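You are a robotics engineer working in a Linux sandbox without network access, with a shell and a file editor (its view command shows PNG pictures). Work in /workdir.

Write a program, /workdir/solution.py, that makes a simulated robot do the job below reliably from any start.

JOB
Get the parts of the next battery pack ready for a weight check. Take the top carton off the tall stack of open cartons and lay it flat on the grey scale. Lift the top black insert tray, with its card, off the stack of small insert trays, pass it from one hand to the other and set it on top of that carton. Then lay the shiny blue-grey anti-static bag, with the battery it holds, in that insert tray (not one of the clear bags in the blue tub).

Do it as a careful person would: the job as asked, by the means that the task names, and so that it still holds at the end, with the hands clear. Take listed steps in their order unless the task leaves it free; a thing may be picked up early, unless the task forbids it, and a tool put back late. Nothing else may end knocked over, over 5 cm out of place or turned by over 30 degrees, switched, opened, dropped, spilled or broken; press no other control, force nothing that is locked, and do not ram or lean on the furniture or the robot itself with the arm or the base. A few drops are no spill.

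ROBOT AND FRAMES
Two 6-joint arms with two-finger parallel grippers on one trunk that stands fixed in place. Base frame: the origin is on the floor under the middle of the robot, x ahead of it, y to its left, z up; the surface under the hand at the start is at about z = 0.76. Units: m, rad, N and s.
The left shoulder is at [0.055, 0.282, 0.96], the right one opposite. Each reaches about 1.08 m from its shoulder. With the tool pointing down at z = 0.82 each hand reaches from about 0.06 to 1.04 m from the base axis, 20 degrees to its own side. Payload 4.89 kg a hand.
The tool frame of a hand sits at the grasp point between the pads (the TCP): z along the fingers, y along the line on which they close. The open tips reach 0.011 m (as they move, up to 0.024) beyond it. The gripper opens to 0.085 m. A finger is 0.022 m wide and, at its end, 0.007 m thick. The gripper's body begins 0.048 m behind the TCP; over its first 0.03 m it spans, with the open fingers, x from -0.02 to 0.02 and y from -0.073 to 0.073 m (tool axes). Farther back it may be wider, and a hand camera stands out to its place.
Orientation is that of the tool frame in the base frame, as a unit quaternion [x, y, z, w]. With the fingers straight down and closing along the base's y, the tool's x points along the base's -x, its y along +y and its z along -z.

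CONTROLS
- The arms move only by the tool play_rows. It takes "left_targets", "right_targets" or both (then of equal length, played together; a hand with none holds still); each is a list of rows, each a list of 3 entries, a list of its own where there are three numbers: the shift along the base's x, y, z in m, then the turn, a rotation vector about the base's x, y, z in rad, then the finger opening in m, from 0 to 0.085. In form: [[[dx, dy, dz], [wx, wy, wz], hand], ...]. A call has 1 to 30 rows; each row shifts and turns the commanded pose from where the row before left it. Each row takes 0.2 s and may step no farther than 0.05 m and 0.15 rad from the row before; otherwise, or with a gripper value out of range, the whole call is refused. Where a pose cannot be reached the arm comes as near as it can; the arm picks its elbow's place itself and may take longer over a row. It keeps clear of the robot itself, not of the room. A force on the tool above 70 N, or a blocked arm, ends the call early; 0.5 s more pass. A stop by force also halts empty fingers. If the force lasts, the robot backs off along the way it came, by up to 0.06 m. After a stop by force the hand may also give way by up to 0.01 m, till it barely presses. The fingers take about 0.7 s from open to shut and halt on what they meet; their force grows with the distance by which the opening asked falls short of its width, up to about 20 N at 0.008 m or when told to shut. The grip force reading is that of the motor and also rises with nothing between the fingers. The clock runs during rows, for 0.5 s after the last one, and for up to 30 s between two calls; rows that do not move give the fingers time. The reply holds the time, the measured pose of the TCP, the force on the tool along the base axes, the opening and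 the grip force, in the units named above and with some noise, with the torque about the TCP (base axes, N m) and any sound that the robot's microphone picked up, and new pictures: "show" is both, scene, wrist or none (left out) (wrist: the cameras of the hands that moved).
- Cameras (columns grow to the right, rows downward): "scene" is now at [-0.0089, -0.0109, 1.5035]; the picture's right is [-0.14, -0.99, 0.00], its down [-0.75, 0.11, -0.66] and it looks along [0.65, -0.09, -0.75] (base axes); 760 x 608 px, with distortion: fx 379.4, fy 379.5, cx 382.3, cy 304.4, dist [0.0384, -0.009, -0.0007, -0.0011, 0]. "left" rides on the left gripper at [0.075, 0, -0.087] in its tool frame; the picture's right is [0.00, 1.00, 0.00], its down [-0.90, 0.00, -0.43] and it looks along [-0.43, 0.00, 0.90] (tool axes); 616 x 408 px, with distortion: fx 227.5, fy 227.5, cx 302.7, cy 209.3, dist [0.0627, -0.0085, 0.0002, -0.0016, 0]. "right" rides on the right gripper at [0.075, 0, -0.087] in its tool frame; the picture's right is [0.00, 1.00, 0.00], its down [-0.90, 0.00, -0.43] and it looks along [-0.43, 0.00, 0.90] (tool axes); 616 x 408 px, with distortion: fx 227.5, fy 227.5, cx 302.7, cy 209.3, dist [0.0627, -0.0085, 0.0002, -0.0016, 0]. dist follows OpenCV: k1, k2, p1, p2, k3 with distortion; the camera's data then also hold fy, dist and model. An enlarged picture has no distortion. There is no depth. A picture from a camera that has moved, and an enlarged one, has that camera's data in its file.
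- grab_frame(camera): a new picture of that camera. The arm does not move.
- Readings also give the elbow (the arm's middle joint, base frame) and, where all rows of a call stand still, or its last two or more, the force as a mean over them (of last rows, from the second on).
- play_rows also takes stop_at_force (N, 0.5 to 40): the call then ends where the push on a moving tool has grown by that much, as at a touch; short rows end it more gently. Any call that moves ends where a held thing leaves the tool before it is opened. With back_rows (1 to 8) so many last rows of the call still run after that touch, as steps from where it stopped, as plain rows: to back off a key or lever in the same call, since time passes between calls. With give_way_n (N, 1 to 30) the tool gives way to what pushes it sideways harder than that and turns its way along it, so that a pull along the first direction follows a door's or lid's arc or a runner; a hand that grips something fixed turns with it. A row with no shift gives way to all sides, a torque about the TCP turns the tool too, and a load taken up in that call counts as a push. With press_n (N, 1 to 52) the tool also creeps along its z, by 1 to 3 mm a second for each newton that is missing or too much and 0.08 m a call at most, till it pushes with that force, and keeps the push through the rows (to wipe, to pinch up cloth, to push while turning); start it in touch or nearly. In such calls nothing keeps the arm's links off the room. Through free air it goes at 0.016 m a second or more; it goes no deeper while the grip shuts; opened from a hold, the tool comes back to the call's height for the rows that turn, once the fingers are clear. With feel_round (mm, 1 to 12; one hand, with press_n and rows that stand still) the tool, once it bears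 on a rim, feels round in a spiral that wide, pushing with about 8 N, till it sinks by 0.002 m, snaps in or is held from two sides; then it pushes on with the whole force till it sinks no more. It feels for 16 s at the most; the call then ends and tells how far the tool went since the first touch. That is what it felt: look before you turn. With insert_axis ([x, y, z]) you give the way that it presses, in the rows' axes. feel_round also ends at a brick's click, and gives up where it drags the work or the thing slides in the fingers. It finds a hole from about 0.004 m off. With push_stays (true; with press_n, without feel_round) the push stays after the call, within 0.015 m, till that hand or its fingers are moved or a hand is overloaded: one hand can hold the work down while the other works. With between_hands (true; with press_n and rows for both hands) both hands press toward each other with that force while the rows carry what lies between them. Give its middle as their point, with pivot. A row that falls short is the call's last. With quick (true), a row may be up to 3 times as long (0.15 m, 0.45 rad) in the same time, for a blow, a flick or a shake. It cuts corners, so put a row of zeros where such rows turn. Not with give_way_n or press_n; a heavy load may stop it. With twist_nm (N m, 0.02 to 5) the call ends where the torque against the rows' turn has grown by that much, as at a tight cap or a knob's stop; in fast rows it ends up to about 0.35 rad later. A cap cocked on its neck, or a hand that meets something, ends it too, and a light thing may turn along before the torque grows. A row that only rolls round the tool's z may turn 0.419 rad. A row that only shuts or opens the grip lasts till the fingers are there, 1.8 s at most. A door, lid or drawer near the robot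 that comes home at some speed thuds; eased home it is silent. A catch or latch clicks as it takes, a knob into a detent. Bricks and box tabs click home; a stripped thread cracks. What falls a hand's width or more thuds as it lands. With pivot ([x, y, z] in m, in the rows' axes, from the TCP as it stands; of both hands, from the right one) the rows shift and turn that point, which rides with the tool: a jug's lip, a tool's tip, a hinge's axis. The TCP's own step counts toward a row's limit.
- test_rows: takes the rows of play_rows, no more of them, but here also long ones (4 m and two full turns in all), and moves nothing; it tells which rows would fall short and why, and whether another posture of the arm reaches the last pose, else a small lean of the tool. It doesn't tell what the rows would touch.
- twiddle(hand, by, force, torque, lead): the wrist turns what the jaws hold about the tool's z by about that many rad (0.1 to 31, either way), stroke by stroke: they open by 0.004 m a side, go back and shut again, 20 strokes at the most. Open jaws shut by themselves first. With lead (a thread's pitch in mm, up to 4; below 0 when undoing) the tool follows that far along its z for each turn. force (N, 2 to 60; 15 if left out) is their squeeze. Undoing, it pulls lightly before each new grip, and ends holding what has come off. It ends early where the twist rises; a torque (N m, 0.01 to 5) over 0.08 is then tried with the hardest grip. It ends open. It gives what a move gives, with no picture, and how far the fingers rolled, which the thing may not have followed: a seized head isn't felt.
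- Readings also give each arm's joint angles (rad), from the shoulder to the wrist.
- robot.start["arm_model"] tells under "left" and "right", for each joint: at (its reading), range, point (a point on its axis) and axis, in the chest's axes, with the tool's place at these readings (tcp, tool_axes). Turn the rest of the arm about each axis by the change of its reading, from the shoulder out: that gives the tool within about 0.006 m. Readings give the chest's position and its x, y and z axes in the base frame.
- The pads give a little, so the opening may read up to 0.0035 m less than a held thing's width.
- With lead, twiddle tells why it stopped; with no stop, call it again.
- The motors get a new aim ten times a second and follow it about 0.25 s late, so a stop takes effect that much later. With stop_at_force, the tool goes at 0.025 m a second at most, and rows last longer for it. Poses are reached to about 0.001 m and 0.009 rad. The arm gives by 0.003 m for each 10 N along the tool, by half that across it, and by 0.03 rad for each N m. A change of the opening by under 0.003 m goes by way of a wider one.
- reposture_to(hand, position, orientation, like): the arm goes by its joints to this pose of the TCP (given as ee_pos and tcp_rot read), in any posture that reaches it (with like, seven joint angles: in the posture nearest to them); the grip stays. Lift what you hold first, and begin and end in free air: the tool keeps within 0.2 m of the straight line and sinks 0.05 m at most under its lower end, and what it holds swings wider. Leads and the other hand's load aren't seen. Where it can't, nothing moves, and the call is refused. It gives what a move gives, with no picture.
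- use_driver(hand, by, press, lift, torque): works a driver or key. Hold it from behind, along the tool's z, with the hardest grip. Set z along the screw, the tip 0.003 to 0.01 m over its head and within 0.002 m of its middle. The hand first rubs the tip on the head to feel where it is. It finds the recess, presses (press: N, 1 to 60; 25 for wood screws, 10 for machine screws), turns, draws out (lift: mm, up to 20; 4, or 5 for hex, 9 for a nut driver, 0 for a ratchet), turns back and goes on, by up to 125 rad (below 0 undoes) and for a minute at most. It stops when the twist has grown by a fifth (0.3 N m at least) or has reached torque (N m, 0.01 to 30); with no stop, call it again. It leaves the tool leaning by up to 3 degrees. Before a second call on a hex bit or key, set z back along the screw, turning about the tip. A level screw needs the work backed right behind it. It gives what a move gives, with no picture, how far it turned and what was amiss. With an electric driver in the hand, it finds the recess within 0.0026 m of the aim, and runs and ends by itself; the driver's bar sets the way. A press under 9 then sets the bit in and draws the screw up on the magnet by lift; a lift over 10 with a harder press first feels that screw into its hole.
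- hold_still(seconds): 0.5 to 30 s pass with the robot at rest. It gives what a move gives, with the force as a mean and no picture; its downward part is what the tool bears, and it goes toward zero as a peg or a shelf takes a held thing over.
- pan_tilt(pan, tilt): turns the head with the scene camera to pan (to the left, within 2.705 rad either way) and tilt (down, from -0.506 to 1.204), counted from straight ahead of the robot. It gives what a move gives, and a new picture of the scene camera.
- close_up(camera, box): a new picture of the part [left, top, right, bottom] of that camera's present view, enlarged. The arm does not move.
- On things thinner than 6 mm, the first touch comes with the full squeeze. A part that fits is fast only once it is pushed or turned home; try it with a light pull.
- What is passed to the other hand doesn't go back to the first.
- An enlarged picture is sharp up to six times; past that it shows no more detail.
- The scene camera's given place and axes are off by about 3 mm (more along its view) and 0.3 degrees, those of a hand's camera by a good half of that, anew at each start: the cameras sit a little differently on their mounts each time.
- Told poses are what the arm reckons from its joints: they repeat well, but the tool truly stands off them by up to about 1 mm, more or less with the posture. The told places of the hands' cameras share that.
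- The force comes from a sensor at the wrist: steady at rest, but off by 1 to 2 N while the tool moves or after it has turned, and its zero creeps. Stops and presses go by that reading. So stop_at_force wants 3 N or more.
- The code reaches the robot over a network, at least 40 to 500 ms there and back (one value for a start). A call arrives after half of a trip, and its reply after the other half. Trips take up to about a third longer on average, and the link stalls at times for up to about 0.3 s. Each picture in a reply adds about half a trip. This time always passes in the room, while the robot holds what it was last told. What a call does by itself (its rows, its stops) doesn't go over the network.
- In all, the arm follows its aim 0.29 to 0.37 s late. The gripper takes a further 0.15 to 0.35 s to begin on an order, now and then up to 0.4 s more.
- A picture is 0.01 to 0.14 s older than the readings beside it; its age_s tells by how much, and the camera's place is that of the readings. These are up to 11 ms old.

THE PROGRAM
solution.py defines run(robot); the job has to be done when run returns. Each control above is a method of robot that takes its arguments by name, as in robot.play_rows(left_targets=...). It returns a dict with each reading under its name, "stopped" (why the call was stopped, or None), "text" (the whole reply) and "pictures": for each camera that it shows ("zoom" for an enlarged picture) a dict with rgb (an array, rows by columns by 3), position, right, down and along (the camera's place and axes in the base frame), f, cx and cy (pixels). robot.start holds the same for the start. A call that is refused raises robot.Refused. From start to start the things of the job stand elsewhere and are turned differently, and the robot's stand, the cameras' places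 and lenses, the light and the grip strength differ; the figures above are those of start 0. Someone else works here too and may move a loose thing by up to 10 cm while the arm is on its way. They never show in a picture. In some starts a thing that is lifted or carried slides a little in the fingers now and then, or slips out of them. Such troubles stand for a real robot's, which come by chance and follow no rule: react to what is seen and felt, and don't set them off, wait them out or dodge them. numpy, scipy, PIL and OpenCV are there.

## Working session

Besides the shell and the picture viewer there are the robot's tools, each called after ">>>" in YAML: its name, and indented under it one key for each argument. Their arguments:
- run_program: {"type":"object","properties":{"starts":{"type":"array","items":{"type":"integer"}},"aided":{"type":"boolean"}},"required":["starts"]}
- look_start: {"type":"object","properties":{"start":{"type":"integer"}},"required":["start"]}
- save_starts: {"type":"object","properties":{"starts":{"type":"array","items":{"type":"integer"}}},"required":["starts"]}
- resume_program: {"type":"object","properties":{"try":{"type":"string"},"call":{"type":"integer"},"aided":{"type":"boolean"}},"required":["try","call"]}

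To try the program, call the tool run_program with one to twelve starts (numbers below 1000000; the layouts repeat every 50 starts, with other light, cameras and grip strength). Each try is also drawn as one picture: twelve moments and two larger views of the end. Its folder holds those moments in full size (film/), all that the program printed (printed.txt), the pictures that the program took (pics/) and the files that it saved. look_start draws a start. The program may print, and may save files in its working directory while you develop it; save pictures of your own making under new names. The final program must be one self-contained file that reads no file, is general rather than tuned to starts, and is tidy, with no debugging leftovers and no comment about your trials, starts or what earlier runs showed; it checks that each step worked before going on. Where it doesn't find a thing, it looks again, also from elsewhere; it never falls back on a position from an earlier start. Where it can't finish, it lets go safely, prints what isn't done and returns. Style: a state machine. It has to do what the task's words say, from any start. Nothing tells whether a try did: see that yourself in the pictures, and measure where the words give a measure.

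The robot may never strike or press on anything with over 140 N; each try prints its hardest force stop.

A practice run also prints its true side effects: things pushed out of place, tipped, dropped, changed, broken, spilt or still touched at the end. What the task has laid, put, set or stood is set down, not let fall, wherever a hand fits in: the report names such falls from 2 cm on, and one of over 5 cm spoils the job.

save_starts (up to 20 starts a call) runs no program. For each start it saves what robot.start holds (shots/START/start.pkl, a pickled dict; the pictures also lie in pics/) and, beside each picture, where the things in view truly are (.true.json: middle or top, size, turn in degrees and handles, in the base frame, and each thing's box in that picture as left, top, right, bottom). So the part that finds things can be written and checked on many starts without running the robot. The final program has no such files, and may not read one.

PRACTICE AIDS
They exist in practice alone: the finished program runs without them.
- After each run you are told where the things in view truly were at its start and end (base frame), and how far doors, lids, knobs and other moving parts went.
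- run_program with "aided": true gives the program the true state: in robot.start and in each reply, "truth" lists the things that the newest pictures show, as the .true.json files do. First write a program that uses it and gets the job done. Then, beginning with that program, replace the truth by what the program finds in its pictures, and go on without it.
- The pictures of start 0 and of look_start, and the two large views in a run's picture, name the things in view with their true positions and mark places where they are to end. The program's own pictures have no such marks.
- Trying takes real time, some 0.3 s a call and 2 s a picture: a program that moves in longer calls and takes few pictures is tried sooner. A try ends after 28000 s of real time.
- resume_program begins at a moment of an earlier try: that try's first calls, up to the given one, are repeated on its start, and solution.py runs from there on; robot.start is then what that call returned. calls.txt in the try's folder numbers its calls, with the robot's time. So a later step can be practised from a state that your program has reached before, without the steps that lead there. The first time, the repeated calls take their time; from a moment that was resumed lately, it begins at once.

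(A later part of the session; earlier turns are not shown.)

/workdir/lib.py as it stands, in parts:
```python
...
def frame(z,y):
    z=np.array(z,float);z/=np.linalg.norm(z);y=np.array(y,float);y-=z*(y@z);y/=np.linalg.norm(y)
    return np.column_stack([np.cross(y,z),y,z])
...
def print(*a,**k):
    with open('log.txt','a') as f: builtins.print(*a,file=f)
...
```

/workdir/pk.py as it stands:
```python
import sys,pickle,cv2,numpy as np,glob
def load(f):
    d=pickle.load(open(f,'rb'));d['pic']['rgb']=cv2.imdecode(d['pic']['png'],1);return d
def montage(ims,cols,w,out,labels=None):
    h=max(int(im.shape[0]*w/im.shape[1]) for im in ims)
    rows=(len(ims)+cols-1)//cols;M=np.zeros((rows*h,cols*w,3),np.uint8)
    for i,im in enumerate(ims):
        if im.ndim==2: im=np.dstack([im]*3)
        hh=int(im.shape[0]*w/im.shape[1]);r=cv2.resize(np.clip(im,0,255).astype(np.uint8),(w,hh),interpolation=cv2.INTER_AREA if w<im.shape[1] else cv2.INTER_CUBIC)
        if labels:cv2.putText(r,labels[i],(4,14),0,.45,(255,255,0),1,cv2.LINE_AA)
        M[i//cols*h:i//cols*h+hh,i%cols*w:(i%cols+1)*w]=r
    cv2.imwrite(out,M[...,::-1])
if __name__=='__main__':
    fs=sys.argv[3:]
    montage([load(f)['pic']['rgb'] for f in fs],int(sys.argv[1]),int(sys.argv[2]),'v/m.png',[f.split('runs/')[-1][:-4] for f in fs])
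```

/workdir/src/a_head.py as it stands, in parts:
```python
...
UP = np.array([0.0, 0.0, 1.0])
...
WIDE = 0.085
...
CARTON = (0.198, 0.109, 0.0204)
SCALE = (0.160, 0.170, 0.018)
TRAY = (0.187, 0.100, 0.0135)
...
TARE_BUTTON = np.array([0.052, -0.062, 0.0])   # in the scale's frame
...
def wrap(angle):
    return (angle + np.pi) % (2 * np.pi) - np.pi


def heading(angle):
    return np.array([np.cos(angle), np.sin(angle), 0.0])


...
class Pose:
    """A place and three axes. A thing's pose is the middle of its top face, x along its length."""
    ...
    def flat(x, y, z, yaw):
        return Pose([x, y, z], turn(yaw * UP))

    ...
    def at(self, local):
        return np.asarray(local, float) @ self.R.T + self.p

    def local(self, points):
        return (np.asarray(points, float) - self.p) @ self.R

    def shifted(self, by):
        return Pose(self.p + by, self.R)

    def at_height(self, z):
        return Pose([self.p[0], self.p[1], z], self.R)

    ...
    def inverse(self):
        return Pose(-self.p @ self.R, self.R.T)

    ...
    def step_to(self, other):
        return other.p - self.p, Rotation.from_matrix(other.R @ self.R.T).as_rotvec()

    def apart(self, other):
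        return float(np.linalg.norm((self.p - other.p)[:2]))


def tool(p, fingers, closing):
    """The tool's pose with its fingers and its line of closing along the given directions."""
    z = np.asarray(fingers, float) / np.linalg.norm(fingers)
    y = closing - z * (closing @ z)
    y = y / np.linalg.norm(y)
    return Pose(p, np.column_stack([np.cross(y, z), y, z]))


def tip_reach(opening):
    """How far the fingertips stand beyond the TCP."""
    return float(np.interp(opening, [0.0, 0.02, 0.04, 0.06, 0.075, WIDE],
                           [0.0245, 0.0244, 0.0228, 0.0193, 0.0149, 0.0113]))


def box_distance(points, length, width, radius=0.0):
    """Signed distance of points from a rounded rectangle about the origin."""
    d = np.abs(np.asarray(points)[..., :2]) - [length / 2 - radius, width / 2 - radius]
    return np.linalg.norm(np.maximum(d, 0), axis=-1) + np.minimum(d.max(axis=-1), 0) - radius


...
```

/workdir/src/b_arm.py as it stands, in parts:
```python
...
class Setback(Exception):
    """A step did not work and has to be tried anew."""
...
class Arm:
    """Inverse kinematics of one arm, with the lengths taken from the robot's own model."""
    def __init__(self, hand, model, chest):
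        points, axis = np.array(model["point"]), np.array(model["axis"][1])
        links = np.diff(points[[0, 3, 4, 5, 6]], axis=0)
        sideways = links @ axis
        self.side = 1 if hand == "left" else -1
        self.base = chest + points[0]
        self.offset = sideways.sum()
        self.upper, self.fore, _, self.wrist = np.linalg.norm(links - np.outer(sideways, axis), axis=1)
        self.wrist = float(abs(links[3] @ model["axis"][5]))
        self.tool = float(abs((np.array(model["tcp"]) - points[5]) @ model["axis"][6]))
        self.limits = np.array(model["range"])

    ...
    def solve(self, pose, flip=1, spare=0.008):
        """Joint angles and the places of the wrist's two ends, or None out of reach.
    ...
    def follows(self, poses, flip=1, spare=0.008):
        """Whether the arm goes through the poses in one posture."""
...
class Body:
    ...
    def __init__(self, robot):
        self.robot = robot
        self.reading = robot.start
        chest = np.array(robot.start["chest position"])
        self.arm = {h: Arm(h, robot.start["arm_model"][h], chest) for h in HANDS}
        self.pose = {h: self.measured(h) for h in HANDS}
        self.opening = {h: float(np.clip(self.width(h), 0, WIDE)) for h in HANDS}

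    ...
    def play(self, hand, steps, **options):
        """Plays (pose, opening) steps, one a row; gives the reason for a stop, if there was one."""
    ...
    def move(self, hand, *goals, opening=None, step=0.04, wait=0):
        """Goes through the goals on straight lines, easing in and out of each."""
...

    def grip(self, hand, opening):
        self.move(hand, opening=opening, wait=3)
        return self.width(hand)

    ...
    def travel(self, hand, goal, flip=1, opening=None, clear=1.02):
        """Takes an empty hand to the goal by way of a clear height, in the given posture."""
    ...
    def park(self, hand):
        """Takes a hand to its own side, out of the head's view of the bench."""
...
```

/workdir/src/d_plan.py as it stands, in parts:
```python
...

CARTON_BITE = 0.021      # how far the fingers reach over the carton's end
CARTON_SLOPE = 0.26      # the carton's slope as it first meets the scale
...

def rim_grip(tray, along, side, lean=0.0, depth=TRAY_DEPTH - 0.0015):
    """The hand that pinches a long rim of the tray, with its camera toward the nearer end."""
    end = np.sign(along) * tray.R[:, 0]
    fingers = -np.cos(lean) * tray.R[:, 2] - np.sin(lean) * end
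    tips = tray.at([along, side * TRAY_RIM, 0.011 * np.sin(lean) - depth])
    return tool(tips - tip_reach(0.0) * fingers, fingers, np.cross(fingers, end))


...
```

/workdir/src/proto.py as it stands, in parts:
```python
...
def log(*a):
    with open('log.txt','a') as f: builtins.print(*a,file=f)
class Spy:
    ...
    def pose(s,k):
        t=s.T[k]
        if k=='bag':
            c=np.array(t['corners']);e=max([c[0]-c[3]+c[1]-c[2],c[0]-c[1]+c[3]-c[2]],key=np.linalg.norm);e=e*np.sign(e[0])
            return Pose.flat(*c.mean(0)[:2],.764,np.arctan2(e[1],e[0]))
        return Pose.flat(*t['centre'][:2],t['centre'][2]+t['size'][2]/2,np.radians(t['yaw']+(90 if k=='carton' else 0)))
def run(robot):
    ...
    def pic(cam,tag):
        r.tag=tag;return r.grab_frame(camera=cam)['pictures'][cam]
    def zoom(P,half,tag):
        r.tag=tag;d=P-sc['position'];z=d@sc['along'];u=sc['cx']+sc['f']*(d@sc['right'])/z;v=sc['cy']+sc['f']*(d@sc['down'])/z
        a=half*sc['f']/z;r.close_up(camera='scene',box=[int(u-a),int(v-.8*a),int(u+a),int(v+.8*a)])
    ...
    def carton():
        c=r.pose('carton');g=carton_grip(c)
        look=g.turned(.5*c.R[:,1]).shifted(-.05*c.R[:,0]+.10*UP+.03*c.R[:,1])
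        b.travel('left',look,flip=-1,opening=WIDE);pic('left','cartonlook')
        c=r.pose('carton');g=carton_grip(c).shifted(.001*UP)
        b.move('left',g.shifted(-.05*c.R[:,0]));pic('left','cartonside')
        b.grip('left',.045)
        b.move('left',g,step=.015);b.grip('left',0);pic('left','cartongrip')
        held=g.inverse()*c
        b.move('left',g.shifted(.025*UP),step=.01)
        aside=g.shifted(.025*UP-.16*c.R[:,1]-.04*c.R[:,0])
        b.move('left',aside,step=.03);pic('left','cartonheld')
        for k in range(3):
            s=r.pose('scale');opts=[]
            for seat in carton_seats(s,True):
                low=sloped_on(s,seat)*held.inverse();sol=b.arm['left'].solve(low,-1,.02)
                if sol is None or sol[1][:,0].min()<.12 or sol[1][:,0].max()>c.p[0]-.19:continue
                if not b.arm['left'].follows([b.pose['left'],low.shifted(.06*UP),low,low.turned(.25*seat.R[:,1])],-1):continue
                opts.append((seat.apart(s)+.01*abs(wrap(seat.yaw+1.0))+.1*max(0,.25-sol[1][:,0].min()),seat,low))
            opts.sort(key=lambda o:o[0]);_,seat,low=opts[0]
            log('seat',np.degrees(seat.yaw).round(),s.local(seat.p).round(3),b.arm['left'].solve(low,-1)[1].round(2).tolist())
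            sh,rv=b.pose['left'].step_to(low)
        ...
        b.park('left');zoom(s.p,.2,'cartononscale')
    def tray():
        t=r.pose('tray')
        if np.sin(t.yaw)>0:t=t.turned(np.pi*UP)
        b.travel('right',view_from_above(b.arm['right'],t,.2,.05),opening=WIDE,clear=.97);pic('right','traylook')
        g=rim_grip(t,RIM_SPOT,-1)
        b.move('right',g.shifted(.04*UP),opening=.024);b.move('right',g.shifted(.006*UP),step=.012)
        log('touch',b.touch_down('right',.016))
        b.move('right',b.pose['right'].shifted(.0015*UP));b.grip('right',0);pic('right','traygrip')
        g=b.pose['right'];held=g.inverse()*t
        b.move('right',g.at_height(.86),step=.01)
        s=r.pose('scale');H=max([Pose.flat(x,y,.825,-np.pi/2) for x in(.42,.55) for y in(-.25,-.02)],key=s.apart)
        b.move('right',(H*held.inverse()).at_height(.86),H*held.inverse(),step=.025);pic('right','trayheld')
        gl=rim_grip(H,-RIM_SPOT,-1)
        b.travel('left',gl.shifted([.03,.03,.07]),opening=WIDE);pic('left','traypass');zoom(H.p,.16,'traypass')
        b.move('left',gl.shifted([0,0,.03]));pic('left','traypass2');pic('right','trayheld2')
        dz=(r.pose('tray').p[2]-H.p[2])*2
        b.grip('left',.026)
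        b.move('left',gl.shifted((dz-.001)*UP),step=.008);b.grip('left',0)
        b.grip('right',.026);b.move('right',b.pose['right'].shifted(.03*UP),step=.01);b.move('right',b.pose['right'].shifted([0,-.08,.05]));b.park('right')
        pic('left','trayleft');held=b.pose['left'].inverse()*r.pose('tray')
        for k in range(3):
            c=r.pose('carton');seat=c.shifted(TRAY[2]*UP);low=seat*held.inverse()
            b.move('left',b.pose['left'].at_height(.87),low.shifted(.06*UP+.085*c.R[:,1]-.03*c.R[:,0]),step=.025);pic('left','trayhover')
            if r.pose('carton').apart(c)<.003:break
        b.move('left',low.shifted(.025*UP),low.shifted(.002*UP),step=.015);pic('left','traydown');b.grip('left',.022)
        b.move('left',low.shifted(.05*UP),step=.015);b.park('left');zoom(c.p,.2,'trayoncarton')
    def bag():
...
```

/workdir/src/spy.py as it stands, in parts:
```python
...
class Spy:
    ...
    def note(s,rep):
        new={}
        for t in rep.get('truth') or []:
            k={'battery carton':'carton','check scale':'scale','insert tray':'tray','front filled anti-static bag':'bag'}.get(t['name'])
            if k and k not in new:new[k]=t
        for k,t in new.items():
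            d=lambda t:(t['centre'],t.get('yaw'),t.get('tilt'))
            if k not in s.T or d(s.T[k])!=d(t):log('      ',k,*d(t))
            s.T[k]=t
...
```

```bash
cd /workdir; python3 - <<'E'
import re
s=open('src/d_plan.py').read()
head=s[:s.index('CARTON_BITE')]
tail=s[s.index('def rim_grip'):]
new='''CARTON_BITE = 0.022      # how far the fingers reach over the carton's corner
CARTON_SLOPE = 0.26      # the carton's slope as it first meets the scale
RIM_SPOT = 0.060         # from the middle of a long rim to where a hand pinches it
BAG_TURN = 0.35          # the bag with its battery is to be turned by no more than this
SKEWS = (0.5, 0.8, 1.1)  # angles between the carton's length and the hand that holds it


def carton_grip(skew):
    """The level hand that holds the near left corner by the carton's thickness, in the carton's frame."""
    fingers = heading(-skew)
    corner = np.array([-CARTON[0], CARTON[1], -CARTON[2]]) / 2
    inward = 0.011 * (1 - skew / (np.pi / 4)) * np.cross(fingers, UP)
    return tool(corner + inward + (CARTON_BITE - tip_reach(CARTON[2])) * fingers, fingers, -UP)


def carton_seat(scale, yaw, grip):
    """The carton's most central pose on the scale that leaves the button free and the lower finger room."""
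    along, across = np.meshgrid(np.arange(-0.046, 0.03, 0.002), np.arange(-0.046, 0.047, 0.002))
    level = Pose.flat(*scale.p + CARTON[2] * UP, yaw)
    shifts = np.column_stack([along.ravel(), across.ravel(), np.zeros(along.size)])
    button = level.local(scale.at(TARE_BUTTON)) - shifts
    fits = box_distance(button - [0.018, 0, 0], CARTON[0] + 0.036, CARTON[1]) > 0.017
    for side in (-0.011, 0.0, 0.011) if grip else ():
        finger = scale.local(level.at(shifts + grip.at([side, 0, tip_reach(CARTON[2])])))
        fits &= box_distance(finger, SCALE[0], SCALE[1], 0.016) > 0
    if not fits.any():
        return None
    shifts = shifts[fits]
    return Pose(level.at(shifts[np.linalg.norm(shifts, axis=1).argmin()]), level.R)


def carton_release(scale, seat, grip):
    """The hand's poses as the sloping carton meets the scale, and as its held corner has sunk on to it."""
    level = seat * grip
    ahead, hinge = level.R[:, 2], np.cross(UP, level.R[:, 2])
    xs, ys = np.meshgrid(np.linspace(-0.5, 0.6, 45) * CARTON[0], np.linspace(-0.5, 0.5, 23) * CARTON[1])
    under = seat.at(np.column_stack([xs.ravel(), ys.ravel(), np.full(xs.size, -CARTON[2])]))
    borne = under[box_distance(scale.local(under), SCALE[0], SCALE[1], 0.016) < 0]
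    edge = borne[(borne @ ahead).argmax()]
    dip = ((under - edge) @ ahead).max() * np.sin(CARTON_SLOPE)
    sloped = level.turned(CARTON_SLOPE * hinge, edge).shifted((0.002 + max(0.0, dip - SCALE[2])) * UP)
    opened = sloped.shifted(0.5 * (tip_reach(CARTON[2]) - tip_reach(WIDE)) * sloped.R[:, 2])
    lip = opened.at([0, WIDE / 2, tip_reach(WIDE) - 0.015])
    return sloped, opened.turned(0.23 * hinge, lip).shifted((scale.p[2] - 0.003 - lip[2]) * UP)


def carton_plans(arm, scale, stack, bag_yaw, grips):
    """Ways to lay the carton on the scale as (grip, seat, sloped hand, lowered hand), the best first."""
    plans = []
    for grip in grips:
        for turned in np.radians(np.arange(-100, 41, 4)):
            seat = carton_seat(scale, bag_yaw + turned, grip)
            if seat is None:
                continue
            sloped, lowered = carton_release(scale, seat, grip)
            solved = arm.solve(sloped, -1, 0.02)
            if solved is None or not arm.follows([sloped.shifted(0.06 * UP), sloped, lowered], -1):
                continue
            wrist = solved[1]
            if wrist[:, 0].min() < 0.12 or box_distance(stack.local(wrist), CARTON[0], CARTON[1]).min() < 0.09:
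                continue
            cost = (seat.apart(scale) + 0.05 * max(0.0, abs(turned) - BAG_TURN) + 0.005 * abs(turned)
                    + 0.1 * max(0.0, 0.25 - wrist[:, 0].min()))
            plans.append((cost, grip, seat, sloped, lowered))
    return [plan[1:] for plan in sorted(plans, key=lambda plan: plan[0])]


'''
open('src/d_plan.py','w').write(head+new+tail)
s=open('src/b_arm.py').read()
s=s.replace("self.upper, self.fore, _, self.wrist = np.linalg.norm(links - np.outer(sideways, axis), axis=1)","self.upper, self.fore = np.linalg.norm(links - np.outer(sideways, axis), axis=1)[:2]")
open('src/b_arm.py','w').write(s)
E
cat > dev.py <<'E'
import pickle,json,glob,time,sys
import numpy as np
for f in ('a_head','b_arm','c_eye','d_plan'):
    try: src=open(f'/workdir/src/{f}.py').read()
    except FileNotFoundError: continue
    exec(compile(src,f'/workdir/src/{f}.py','exec'))
from pk import load,montage
def shot(s):
    d=pickle.load(open(f'/workdir/shots/{s}/start.pkl','rb'));T={}
    for f in sorted(glob.glob(f'/workdir/shots/{s}/**/*scene*.true.json',recursive=True))+glob.glob(f'/workdir/shots/{s}/**/*.true.json',recursive=True):
        j=json.load(open(f));j=j if isinstance(j,list) else j.get('things',j)
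        for t in j:T.setdefault(t['name'],t)
    return d,T
E
python3 - <<'E'
from dev import *
for s in range(30):
    d,T=shot(s);arm=Arm('left',d['arm_model']['left'],np.array(d['chest position']))
    t=T['check scale'];S=Pose.flat(*t['centre'][:2],.778,np.radians(t['yaw']))
    b=T['front filled anti-static bag']['centre'];st=Pose.flat(b[0]+.044,b[1]+.271,.964,0)
    grips=[carton_grip(k) for k in SKEWS]
    t0=time.time();P=carton_plans(arm,S,st,np.radians(6),grips)
    g,seat,sl,lo=P[0]
    print(s,S.p[:2],t['yaw'],len(P),'psi',np.degrees(seat.yaw).round(),'skew',SKEWS[grips.index(g)],'off %.3f'%seat.apart(S),arm.solve(sl,-1)[1].round(2).tolist(),'z %.3f'%sl.p[2],arm.follows([st*g,(st*g).shifted([-.06,-.15,.02]),sl],-1),'%.1f'%(time.time()-t0))
E
```

```text
0 [ 0.391 -0.257] 29.0 31 psi 14.0 skew 1.1 off 0.027 [[0.12, -0.03, 0.9], [0.26, 0.0, 1.0]] z 0.838 False 0.2
1 [ 0.387 -0.06 ] 171.0 30 psi 6.0 skew 1.1 off 0.000 [[0.16, 0.18, 0.9], [0.26, 0.27, 0.99]] z 0.834 False 0.2
2 [ 0.444 -0.386] 46.0 40 psi 26.0 skew 1.1 off 0.032 [[0.14, -0.21, 0.9], [0.27, -0.2, 0.99]] z 0.837 True 0.2
3 [ 0.42  -0.171] 165.0 46 psi -2.0 skew 1.1 off 0.000 [[0.23, 0.1, 0.9], [0.34, 0.18, 0.99]] z 0.835 False 0.2
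4 [ 0.426 -0.227] -156.0 22 psi 26.0 skew 1.1 off 0.009 [[0.13, -0.09, 0.9], [0.27, -0.06, 0.99]] z 0.836 False 0.2
5 [ 0.522 -0.358] -82.0 68 psi -18.0 skew 1.1 off 0.010 [[0.41, -0.04, 0.9], [0.52, 0.04, 0.99]] z 0.837 False 0.2
6 [ 0.46  -0.309] -151.0 37 psi 34.0 skew 1.1 off 0.006 [[0.15, -0.21, 0.9], [0.29, -0.2, 0.99]] z 0.836 True 0.2
7 [ 0.463 -0.352] -166.0 46 psi 26.0 skew 1.1 off 0.002 [[0.17, -0.21, 0.9], [0.31, -0.18, 0.99]] z 0.835 False 0.2
8 [0.393 0.043] -48.0 23 psi -6.0 skew 1.1 off 0.000 [[0.22, 0.32, 0.9], [0.28, 0.47, 0.94]] z 0.833 False 0.2
9 [ 0.445 -0.109] 153.0 55 psi -2.0 skew 1.1 off 0.000 [[0.26, 0.16, 0.9], [0.35, 0.26, 0.99]] z 0.834 True 0.2
10 [0.372 0.024] 152.0 22 psi -10.0 skew 1.1 off 0.000 [[0.22, 0.31, 0.9], [0.29, 0.46, 0.93]] z 0.834 True 0.2
11 [ 0.399 -0.069] -136.0 17 psi -42.0 skew 0.5 off 0.024 [[0.3, 0.27, 0.91], [0.36, 0.4, 0.99]] z 0.845 True 0.2
12 [ 0.328 -0.307] -39.0 42 psi -14.0 skew 1.1 off 0.000 [[0.2, -0.01, 0.9], [0.32, 0.05, 0.99]] z 0.834 False 0.2
13 [ 0.58  -0.235] 176.0 60 psi 10.0 skew 0.5 off 0.000 [[0.26, -0.13, 0.9], [0.39, -0.08, 1.0]] z 0.841 True 0.2
14 [ 0.571 -0.236] 49.0 40 psi 30.0 skew 1.1 off 0.030 [[0.25, -0.08, 0.9], [0.38, -0.03, 1.0]] z 0.837 True 0.2
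15 [ 0.399 -0.086] -170.0 18 psi 18.0 skew 1.1 off 0.004 [[0.13, 0.09, 0.9], [0.25, 0.15, 0.99]] z 0.836 False 0.2
16 [ 0.493 -0.317] 1.0 58 psi 14.0 skew 1.1 off 0.000 [[0.24, -0.11, 0.9], [0.37, -0.06, 0.99]] z 0.835 False 0.2
17 [ 0.366 -0.178] 103.0 41 psi -18.0 skew 1.1 off 0.006 [[0.25, 0.13, 0.9], [0.36, 0.23, 0.99]] z 0.836 False 0.2
18 [ 0.359 -0.425] 76.0 53 psi -18.0 skew 1.1 off 0.020 [[0.23, -0.13, 0.9], [0.36, -0.08, 1.0]] z 0.838 False 0.2
19 [ 0.446 -0.144] -167.0 36 psi 26.0 skew 1.1 off 0.000 [[0.15, 0.0, 0.9], [0.28, 0.05, 0.99]] z 0.835 False 0.2
20 [ 0.636 -0.35 ] 90.0 49 psi -6.0 skew 0.5 off 0.020 [[0.34, -0.17, 0.91], [0.46, -0.11, 1.01]] z 0.849 True 0.2
21 [ 0.383 -0.404] 105.0 56 psi -18.0 skew 1.1 off 0.004 [[0.27, -0.09, 0.9], [0.4, -0.03, 0.99]] z 0.835 True 0.2
22 [ 0.401 -0.025] -7.0 30 psi 6.0 skew 1.1 off 0.000 [[0.18, 0.21, 0.9], [0.26, 0.32, 0.99]] z 0.835 False 0.2
23 [ 0.577 -0.25 ] -167.0 48 psi 26.0 skew 0.8 off 0.000 [[0.25, -0.17, 0.9], [0.38, -0.13, 1.0]] z 0.841 True 0.2
24 [ 0.424 -0.145] 60.0 35 psi -26.0 skew 0.8 off 0.025 [[0.27, 0.14, 0.91], [0.37, 0.24, 1.0]] z 0.843 True 0.2
25 [ 0.464 -0.22 ] 139.0 65 psi 2.0 skew 1.1 off 0.000 [[0.26, 0.03, 0.9], [0.37, 0.11, 0.99]] z 0.833 True 0.2
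26 [ 0.427 -0.383] -38.0 60 psi -6.0 skew 1.1 off 0.000 [[0.26, -0.1, 0.9], [0.38, -0.05, 0.99]] z 0.834 True 0.2
27 [ 0.483 -0.132] -15.0 67 psi 6.0 skew 1.1 off 0.000 [[0.26, 0.11, 0.9], [0.36, 0.2, 0.99]] z 0.834 False 0.2
28 [ 0.512 -0.237] -21.0 64 psi 6.0 skew 1.1 off 0.000 [[0.29, 0.0, 0.9], [0.4, 0.08, 0.99]] z 0.834 False 0.2
29 [ 0.541 -0.329] 5.0 53 psi 18.0 skew 1.1 off 0.000 [[0.27, -0.14, 0.9], [0.4, -0.09, 0.99]] z 0.835 False 0.2
```

```bash
cd /workdir; python3 - <<'E'
from dev import *
np.set_printoptions(precision=2,suppress=True,linewidth=200)
d,T=shot(0);arm=Arm('left',d['arm_model']['left'],np.array(d['chest position']))
print(arm.offset,arm.tool,arm.wrist,arm.upper,arm.fore)
for c in [(.76,.302),(.76,.252),(.76,.202),(.81,.302)]:
    st=Pose.flat(*c,.964,0)
    for k in (.7,.8,.9,1.0,1.1):
        g=st*carton_grip(k);s=arm.solve(g,-1)
        print(c,k,s and (s[0],s[1].tolist() and s[1].round(2).tolist()))
E
```

```text
-0.13408217999999997 0.24212198000000004 0.09995567999999999 0.42496116901622105 0.39199255092860497
(0.76, 0.302) 0.7 (array([-0.54,  0.37,  0.  ,  2.09,  0.88, -0.33, -1.57]), [[0.47, 0.51, 0.95], [0.4, 0.63, 1.05]])
(0.76, 0.302) 0.8 (array([-0.56,  0.41,  0.  ,  2.02,  0.86, -0.21, -1.57]), [[0.49, 0.53, 0.95], [0.42, 0.65, 1.05]])
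(0.76, 0.302) 0.9 (array([-0.57,  0.45,  0.  ,  1.95,  0.83, -0.1 , -1.57]), [[0.51, 0.55, 0.95], [0.44, 0.66, 1.05]])
(0.76, 0.302) 1.0 (array([-0.57,  0.91,  0.  ,  1.87,  4.35, -0.  ,  1.57]), [[0.53, 0.56, 0.95], [0.46, 0.68, 0.85]])
(0.76, 0.302) 1.1 (array([-0.57,  0.93,  0.  ,  1.79,  4.3 , -0.1 ,  1.57]), [[0.55, 0.58, 0.95], [0.48, 0.69, 0.85]])
(0.76, 0.252) 0.7 (array([-0.43,  0.35,  0.  ,  2.11,  0.89, -0.44, -1.57]), [[0.47, 0.46, 0.95], [0.42, 0.58, 1.05]])
(0.76, 0.252) 0.8 (array([-0.46,  0.39,  0.  ,  2.05,  0.87, -0.31, -1.57]), [[0.49, 0.48, 0.95], [0.43, 0.6, 1.05]])
(0.76, 0.252) 0.9 (array([-0.47,  0.43,  0.  ,  1.99,  0.84, -0.2 , -1.57]), [[0.51, 0.5, 0.95], [0.45, 0.62, 1.05]])
(0.76, 0.252) 1.0 (array([-0.48,  0.47,  0.  ,  1.92,  0.81, -0.09, -1.57]), [[0.53, 0.51, 0.95], [0.47, 0.63, 1.05]])
(0.76, 0.252) 1.1 (array([-0.48,  0.92,  0.  ,  1.83,  4.32, -0.01,  1.57]), [[0.55, 0.53, 0.95], [0.49, 0.65, 0.85]])
(0.76, 0.202) 0.7 (array([-0.31,  0.35,  0.  ,  2.12,  0.89, -0.56, -1.57]), [[0.47, 0.41, 0.95], [0.43, 0.54, 1.05]])
(0.76, 0.202) 0.8 (array([-0.34,  0.38,  0.  ,  2.06,  0.87, -0.43, -1.57]), [[0.49, 0.43, 0.95], [0.45, 0.56, 1.05]])
(0.76, 0.202) 0.9 (array([-0.37,  0.42,  0.  ,  2.  ,  0.85, -0.3 , -1.57]), [[0.51, 0.45, 0.95], [0.46, 0.57, 1.05]])
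(0.76, 0.202) 1.0 (array([-0.38,  0.46,  0.  ,  1.94,  0.82, -0.19, -1.57]), [[0.53, 0.46, 0.95], [0.48, 0.59, 1.05]])
(0.76, 0.202) 1.1 (array([-0.39,  0.5 ,  0.  ,  1.86,  0.79, -0.08, -1.57]), [[0.55, 0.48, 0.95], [0.5, 0.6, 1.05]])
(0.81, 0.302) 0.7 (array([-0.49,  0.46,  0.  ,  1.94,  0.82, -0.38, -1.57]), [[0.52, 0.51, 0.95], [0.46, 0.63, 1.05]])
(0.81, 0.302) 0.8 (array([-0.5 ,  0.49,  0.  ,  1.88,  0.8 , -0.27, -1.57]), [[0.54, 0.53, 0.95], [0.48, 0.65, 1.05]])
(0.81, 0.302) 0.9 (array([-0.52,  0.53,  0.  ,  1.8 ,  0.77, -0.16, -1.57]), [[0.56, 0.55, 0.95], [0.49, 0.67, 1.05]])
(0.81, 0.302) 1.0 (array([-0.52,  0.58,  0.  ,  1.72,  0.73, -0.05, -1.57]), [[0.58, 0.56, 0.95], [0.51, 0.68, 1.05]])
(0.81, 0.302) 1.1 (array([-0.52,  0.99,  0.  ,  1.63,  4.19, -0.05,  1.57]), [[0.6, 0.58, 0.95], [0.54, 0.69, 0.85]])
```

```bash
cd /workdir; python3 - <<'E'
from dev import *
for s in range(30):
    d,T=shot(s);arm=Arm('left',d['arm_model']['left'],np.array(d['chest position']))
    t=T['check scale'];S=Pose.flat(*t['centre'][:2],.778,np.radians(t['yaw']))
    b=T['front filled anti-static bag']['centre'];st=Pose.flat(b[0]+.044,b[1]+.271,.964,0)
    SK=[k for k in(.5,.7,.85,.95,1.05) if (lambda s:s[0][5]<-.12 and s[1][1,2]>1)(arm.solve(st*carton_grip(k),-1))]
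    grips=[carton_grip(k) for k in SK]
    t0=time.time();P=carton_plans(arm,S,st,np.radians(6),grips)
    g,seat,sl,lo=P[0]
    print(s,S.p[:2],t['yaw'],len(P),'psi',np.degrees(seat.yaw).round(),'skew',SK[grips.index(g)],'off %.3f'%seat.apart(S),arm.solve(sl,-1)[1].round(2).tolist(),arm.follows([st*g,(st*g).shifted([-.06,-.15,.02]),sl],-1))
E
```

```text
0 [ 0.391 -0.257] 29.0 28 psi 2.0 skew 0.85 off 0.040 [[0.13, -0.0, 0.91], [0.26, 0.04, 1.0]] True
1 [ 0.387 -0.06 ] 171.0 28 psi 2.0 skew 0.85 off 0.002 [[0.13, 0.15, 0.9], [0.25, 0.23, 1.0]] True
2 [ 0.444 -0.386] 46.0 66 psi 26.0 skew 1.05 off 0.032 [[0.13, -0.22, 0.9], [0.27, -0.21, 1.0]] True
3 [ 0.42  -0.171] 165.0 59 psi -2.0 skew 0.95 off 0.000 [[0.2, 0.08, 0.9], [0.31, 0.15, 1.0]] True
4 [ 0.426 -0.227] -156.0 28 psi 22.0 skew 0.95 off 0.013 [[0.12, -0.1, 0.9], [0.26, -0.08, 1.0]] True
5 [ 0.522 -0.358] -82.0 94 psi -22.0 skew 0.95 off 0.006 [[0.4, -0.04, 0.9], [0.51, 0.04, 1.0]] True
6 [ 0.46  -0.309] -151.0 64 psi 34.0 skew 1.05 off 0.006 [[0.15, -0.22, 0.9], [0.28, -0.21, 0.99]] True
7 [ 0.463 -0.352] -166.0 63 psi 26.0 skew 0.95 off 0.002 [[0.15, -0.24, 0.9], [0.29, -0.22, 0.99]] True
8 [0.393 0.043] -48.0 20 psi -14.0 skew 0.85 off 0.000 [[0.21, 0.32, 0.9], [0.25, 0.47, 0.96]] True
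9 [ 0.445 -0.109] 153.0 95 psi -6.0 skew 1.05 off 0.000 [[0.26, 0.17, 0.9], [0.35, 0.27, 0.99]] True
10 [0.372 0.024] 152.0 29 psi -14.0 skew 0.95 off 0.000 [[0.21, 0.31, 0.9], [0.26, 0.46, 0.95]] True
11 [ 0.399 -0.069] -136.0 22 psi -42.0 skew 0.5 off 0.024 [[0.3, 0.27, 0.91], [0.36, 0.4, 0.99]] True
12 [ 0.328 -0.307] -39.0 41 psi -14.0 skew 0.85 off 0.000 [[0.14, -0.03, 0.9], [0.27, 0.01, 1.0]] True
13 [ 0.58  -0.235] 176.0 59 psi 10.0 skew 0.5 off 0.000 [[0.26, -0.13, 0.9], [0.39, -0.08, 1.0]] True
14 [ 0.571 -0.236] 49.0 55 psi 30.0 skew 0.95 off 0.030 [[0.24, -0.12, 0.9], [0.37, -0.07, 1.0]] True
15 [ 0.399 -0.086] -170.0 22 psi 10.0 skew 0.95 off 0.012 [[0.13, 0.1, 0.9], [0.25, 0.16, 1.0]] True
16 [ 0.493 -0.317] 1.0 75 psi 14.0 skew 0.95 off 0.000 [[0.21, -0.14, 0.9], [0.34, -0.1, 1.0]] True
17 [ 0.366 -0.178] 103.0 54 psi -22.0 skew 0.95 off 0.002 [[0.24, 0.13, 0.9], [0.35, 0.22, 0.99]] True
18 [ 0.359 -0.425] 76.0 71 psi -18.0 skew 0.95 off 0.020 [[0.2, -0.14, 0.9], [0.33, -0.1, 1.0]] True
19 [ 0.446 -0.144] -167.0 44 psi 26.0 skew 0.95 off 0.000 [[0.13, -0.03, 0.9], [0.27, 0.0, 1.0]] True
20 [ 0.636 -0.35 ] 90.0 53 psi -6.0 skew 0.5 off 0.020 [[0.34, -0.17, 0.91], [0.46, -0.11, 1.01]] True
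21 [ 0.383 -0.404] 105.0 93 psi -22.0 skew 0.95 off 0.000 [[0.26, -0.09, 0.9], [0.39, -0.04, 1.0]] True
22 [ 0.401 -0.025] -7.0 28 psi 6.0 skew 0.85 off 0.000 [[0.13, 0.17, 0.9], [0.24, 0.25, 1.0]] True
23 [ 0.577 -0.25 ] -167.0 47 psi 26.0 skew 0.85 off 0.000 [[0.25, -0.16, 0.9], [0.39, -0.11, 1.0]] True
24 [ 0.424 -0.145] 60.0 39 psi -26.0 skew 0.7 off 0.025 [[0.25, 0.14, 0.91], [0.35, 0.23, 1.0]] True
25 [ 0.464 -0.22 ] 139.0 110 psi -2.0 skew 1.05 off 0.000 [[0.26, 0.04, 0.9], [0.38, 0.12, 0.99]] True
26 [ 0.427 -0.383] -38.0 81 psi -14.0 skew 0.95 off 0.000 [[0.26, -0.09, 0.9], [0.39, -0.04, 1.0]] True
27 [ 0.483 -0.132] -15.0 70 psi -2.0 skew 0.85 off 0.000 [[0.24, 0.1, 0.9], [0.35, 0.19, 1.0]] True
28 [ 0.512 -0.237] -21.0 88 psi 6.0 skew 0.95 off 0.000 [[0.26, -0.02, 0.9], [0.38, 0.05, 1.0]] True
29 [ 0.541 -0.329] 5.0 68 psi 18.0 skew 0.95 off 0.000 [[0.25, -0.17, 0.9], [0.38, -0.13, 1.0]] True
```

```bash
cd /workdir; python3 pk.py 3 616 $(ls runs/013_start[1-7]/*traylook*.pkl | head -8) runs/012_start16/*traylook*.pkl
```

```text
(no output)
```

View /workdir/v/m.png

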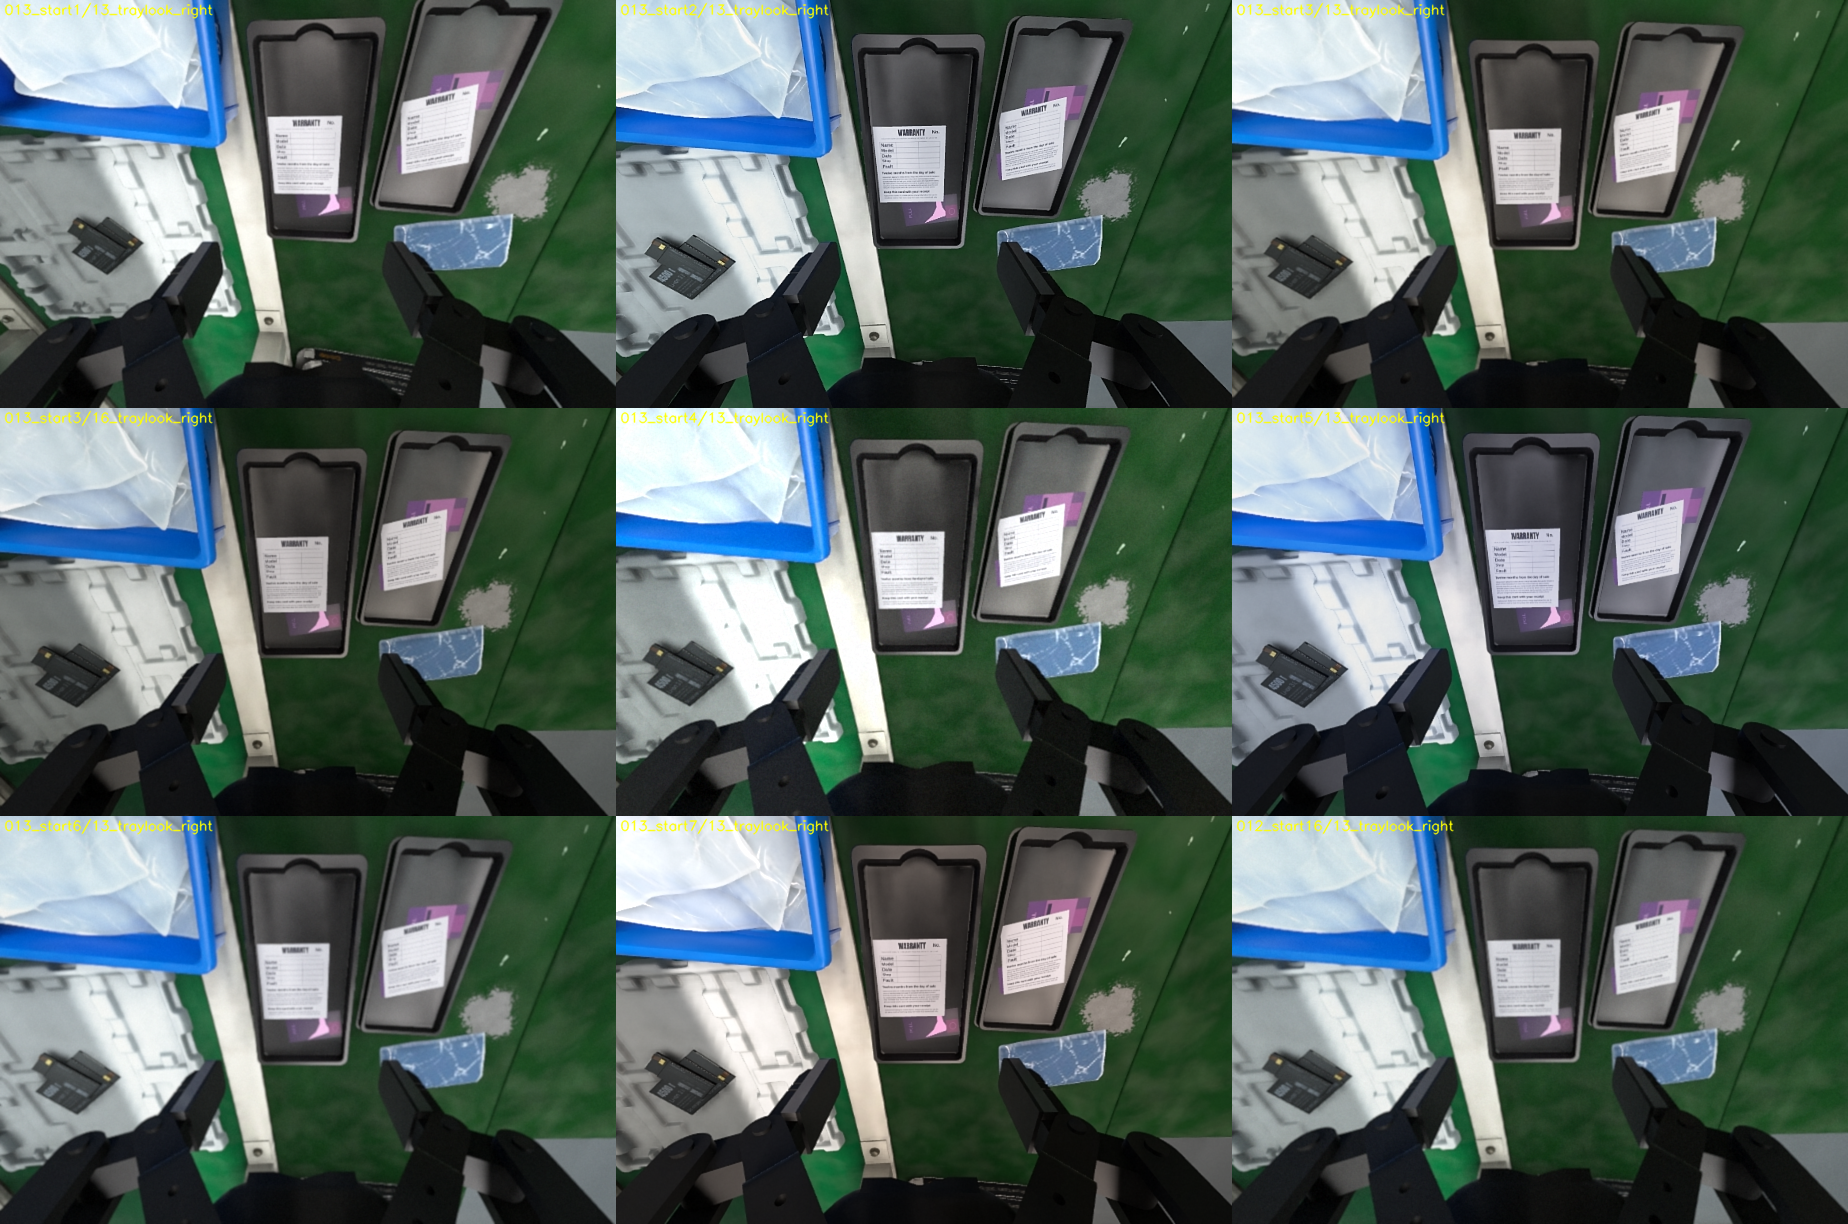

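```bash
cd /workdir; python3 - <<'E'
from pk import *
fs=sorted(glob.glob('runs/013_start7/*bag[gn]*.pkl'))+sorted(glob.glob('runs/013_start[12356]/*baggrip*.pkl'))+glob.glob('runs/012_start16/*baggrip*.pkl')
ims=[load(f)['pic']['rgb'][120:400,168:448] for f in fs]
f2=sorted(glob.glob('runs/013_start*/*done*.pkl'))
for f in f2:
    im=load(f)['pic']['rgb'];h,w=im.shape[:2];ims.append(im[h//2-250:h//2+250,w//2-250:w//2+250])
montage(ims,6,300,'v/m.png',[f[9:-4] for f in fs+f2])
E
```

```text
(no output)
```

View /workdir/v/m.png

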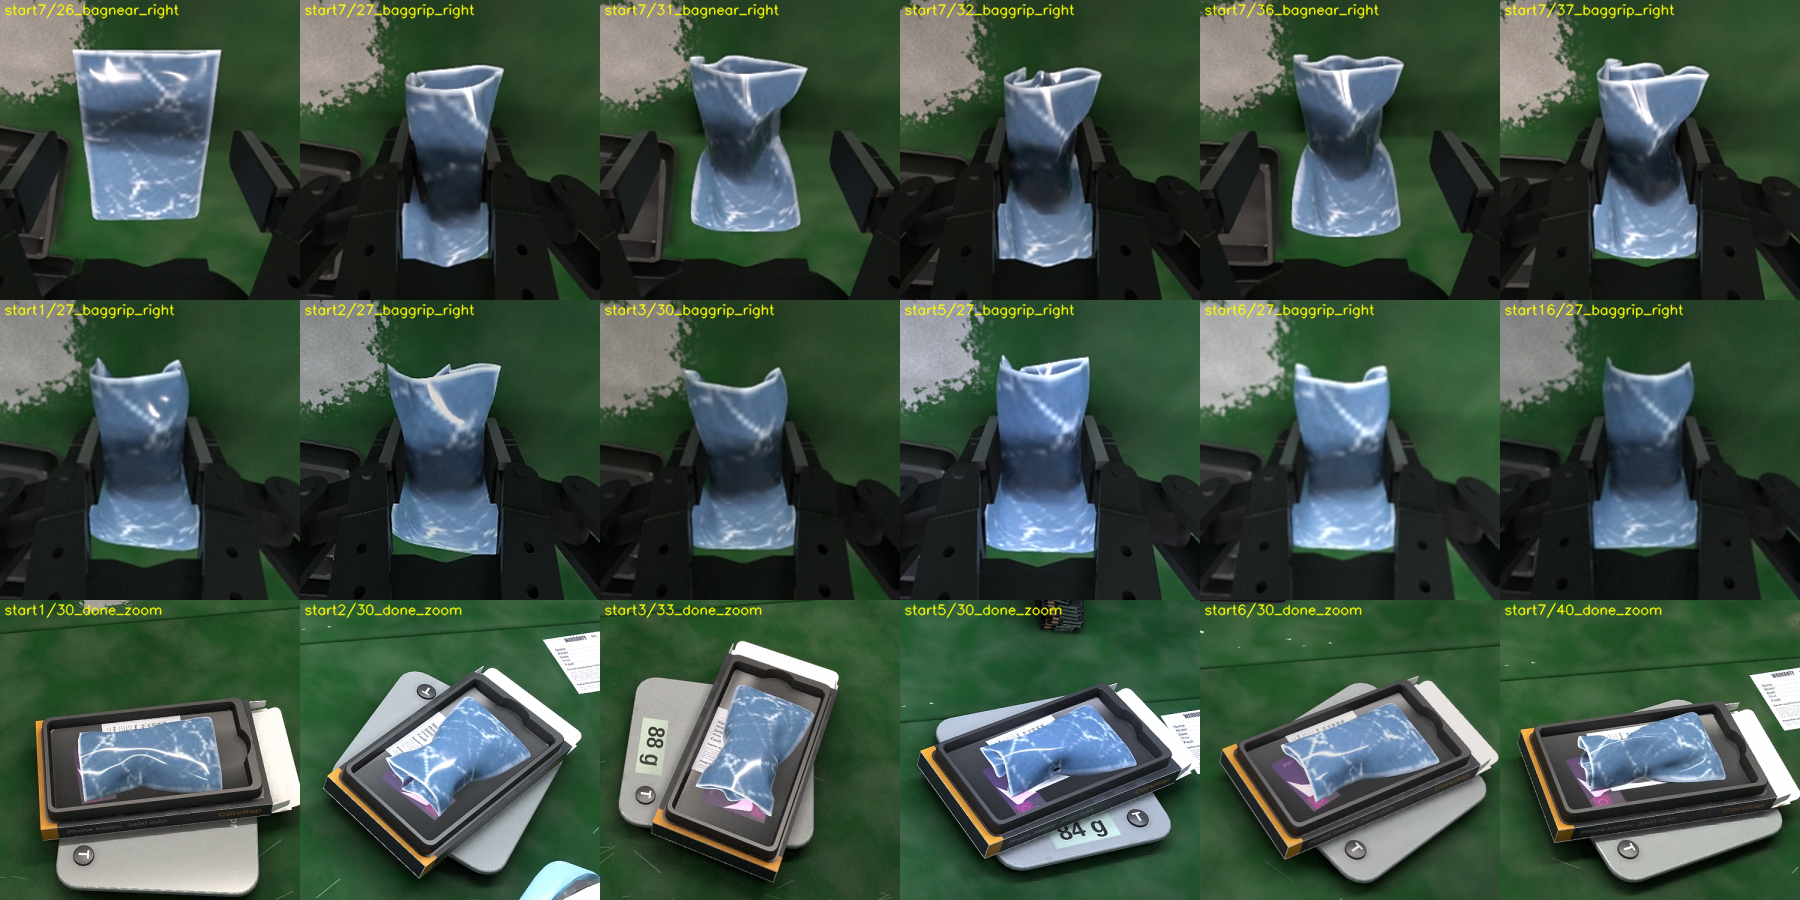

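```bash
cd /workdir; python3 - <<'E'
s=open('src/b_arm.py').read()
s=s.replace('''    def grip(self, hand, opening):''','''    def can_go(self, hand, *goals):
        """Whether the robot reckons that the hand gets through the goals without meeting its body."""
        steps = [a.step_to(b) for a, b in zip((self.pose[hand],) + goals, goals)]
        rows = [[shift.tolist(), rotvec.tolist(), self.opening[hand]] for shift, rotvec in steps]
        return "fall short" not in self.robot.test_rows(**{hand + "_targets": rows})["text"]

    def grip(self, hand, opening):''')
open('src/b_arm.py','w').write(s)
s=open('src/d_plan.py').read()
s=s.replace("SKEWS = (0.5, 0.8, 1.1)  # angles between the carton's length and the hand that holds it","SKEWS = (0.5, 0.7, 0.85, 0.95, 1.05)   # angles between the carton's length and the hand that holds it")
s=s.replace("if wrist[:, 0].min() < 0.12 or box_distance(stack.local(wrist), CARTON[0], CARTON[1]).min() < 0.09:","""cramped = wrist[:, 0].min() < 0.10 or np.linalg.norm((wrist - arm.base)[:, :2], axis=1).min() < 0.19
            if cramped or box_distance(stack.local(wrist), CARTON[0], CARTON[1]).min() < 0.09:""")
open('src/d_plan.py','w').write(s)
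p=open('src/proto.py').read()
a=p.index("        c=r.pose('carton');g=carton_grip(c)\n");e=p.index("    def tray():")
p=p[:a]+'''        c=r.pose('carton');arm=b.arm['left']
        look=(c*carton_grip(0)).turned(.5*c.R[:,1]).shifted(-.06*c.R[:,0]+.10*UP)
        b.travel('left',look,flip=-1,opening=WIDE);pic('left','cartonlook')
        c=r.pose('carton');by=r.pose('bag').yaw
        grips=[g for g in map(carton_grip,SKEWS) if arm.follows([look,c*g,(c*g).turned(-.12*UP)],-1)]
        def choose(s,grips,via):
            for n,(g,seat,low,end) in enumerate(carton_plans(arm,s,c,by,grips)[:30]):
                if b.can_go('left',*via(g),low.shifted(.05*UP),low,end,end.shifted(-.035*(seat*g).R[:,2])):
                    log('seat',n,np.degrees(seat.yaw).round(),np.degrees(np.arccos(g.R[0,2])).round(),seat.p.round(3),s.local(seat.p).round(3),arm.solve(low,-1)[1].round(2).tolist());return g,seat,low,end
                log('no',arm.solve(low,-1)[1].round(2).tolist())
            raise Setback('no plan')
        away=.02*UP-.17*c.R[:,1]-.07*c.R[:,0]
        grip=choose(r.pose('scale'),grips,lambda g:[c*g,(c*g).shifted(away)])[0]
        g=(c*grip).shifted(.001*UP)
        b.move('left',g.shifted(-.05*c.R[:,0]+.02*c.R[:,1]));pic('left','cartonside')
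        b.grip('left',.045)
        b.move('left',g,step=.015);b.grip('left',0);pic('left','cartongrip')
        b.move('left',g.shifted(.02*UP),step=.01)
        b.move('left',g.shifted(away),step=.03);pic('left','cartonheld')
        for k in range(3):
            s=r.pose('scale');_,seat,low,end=choose(s,[grip],lambda g:[])
            b.move('left',low.shifted(.06*UP),step=.03);pic('left','scalehover')
            if r.pose('scale').apart(s)<.003:break
        zoom(s.p,.22,'scalehover')
        b.move('left',low,step=.012)
        b.play('left',[(low.shifted(low.R[:,2]*.5*(tip_reach(.02)-tip_reach(w))),w) for w in np.linspace(.028,WIDE,8)])
        b.move('left',end,step=.008);pic('left','cartondown')
        back=end.shifted(-.035*(seat*grip).R[:,2])
        b.move('left',back,step=.012);b.move('left',back.shifted(.10*UP));pic('left','cartonlaid')
        b.move('left',tool([.48,.15,1.1],[.6,-.4,-.6],-UP))
        b.park('left');zoom(s.p,.2,'cartononscale')
'''+p[e:]
p=p.replace("b.move('right',g.at_height(.86),step=.01)","b.move('right',g.shifted(.016*UP),step=.008)")
p=p.replace("Pose.flat(x,y,.825,-np.pi/2)","Pose.flat(x,y,.80,-np.pi/2)").replace("(H*held.inverse()).at_height(.86)","(H*held.inverse()).at_height(g.p[2]+.016)")
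a=p.index("        for k in range(3):\n            c=r.pose('carton');seat");e=p.index("        b.move('left',low.shifted(.05*UP),step=.015)")
p=p[:a]+'''        c=r.pose('carton');d=wrap(c.yaw-r.pose('bag').yaw);seat=c.shifted(TRAY[2]*UP).turned((np.clip(d,-BAG_TURN,BAG_TURN)-d)*UP);low=seat*held.inverse()
        b.move('left',b.pose['left'].at_height(low.p[2]+.018),low.shifted(.018*UP),step=.03);pic('left','trayhover')
        b.move('left',low.shifted(.002*UP),step=.008);pic('left','traydown');b.grip('left',.022)
'''+p[e:]
open('src/proto.py','w').write(p)
E
cd src; cat a_head.py b_arm.py d_plan.py proto.py > ../solution.py
```

```text
(no output)
```

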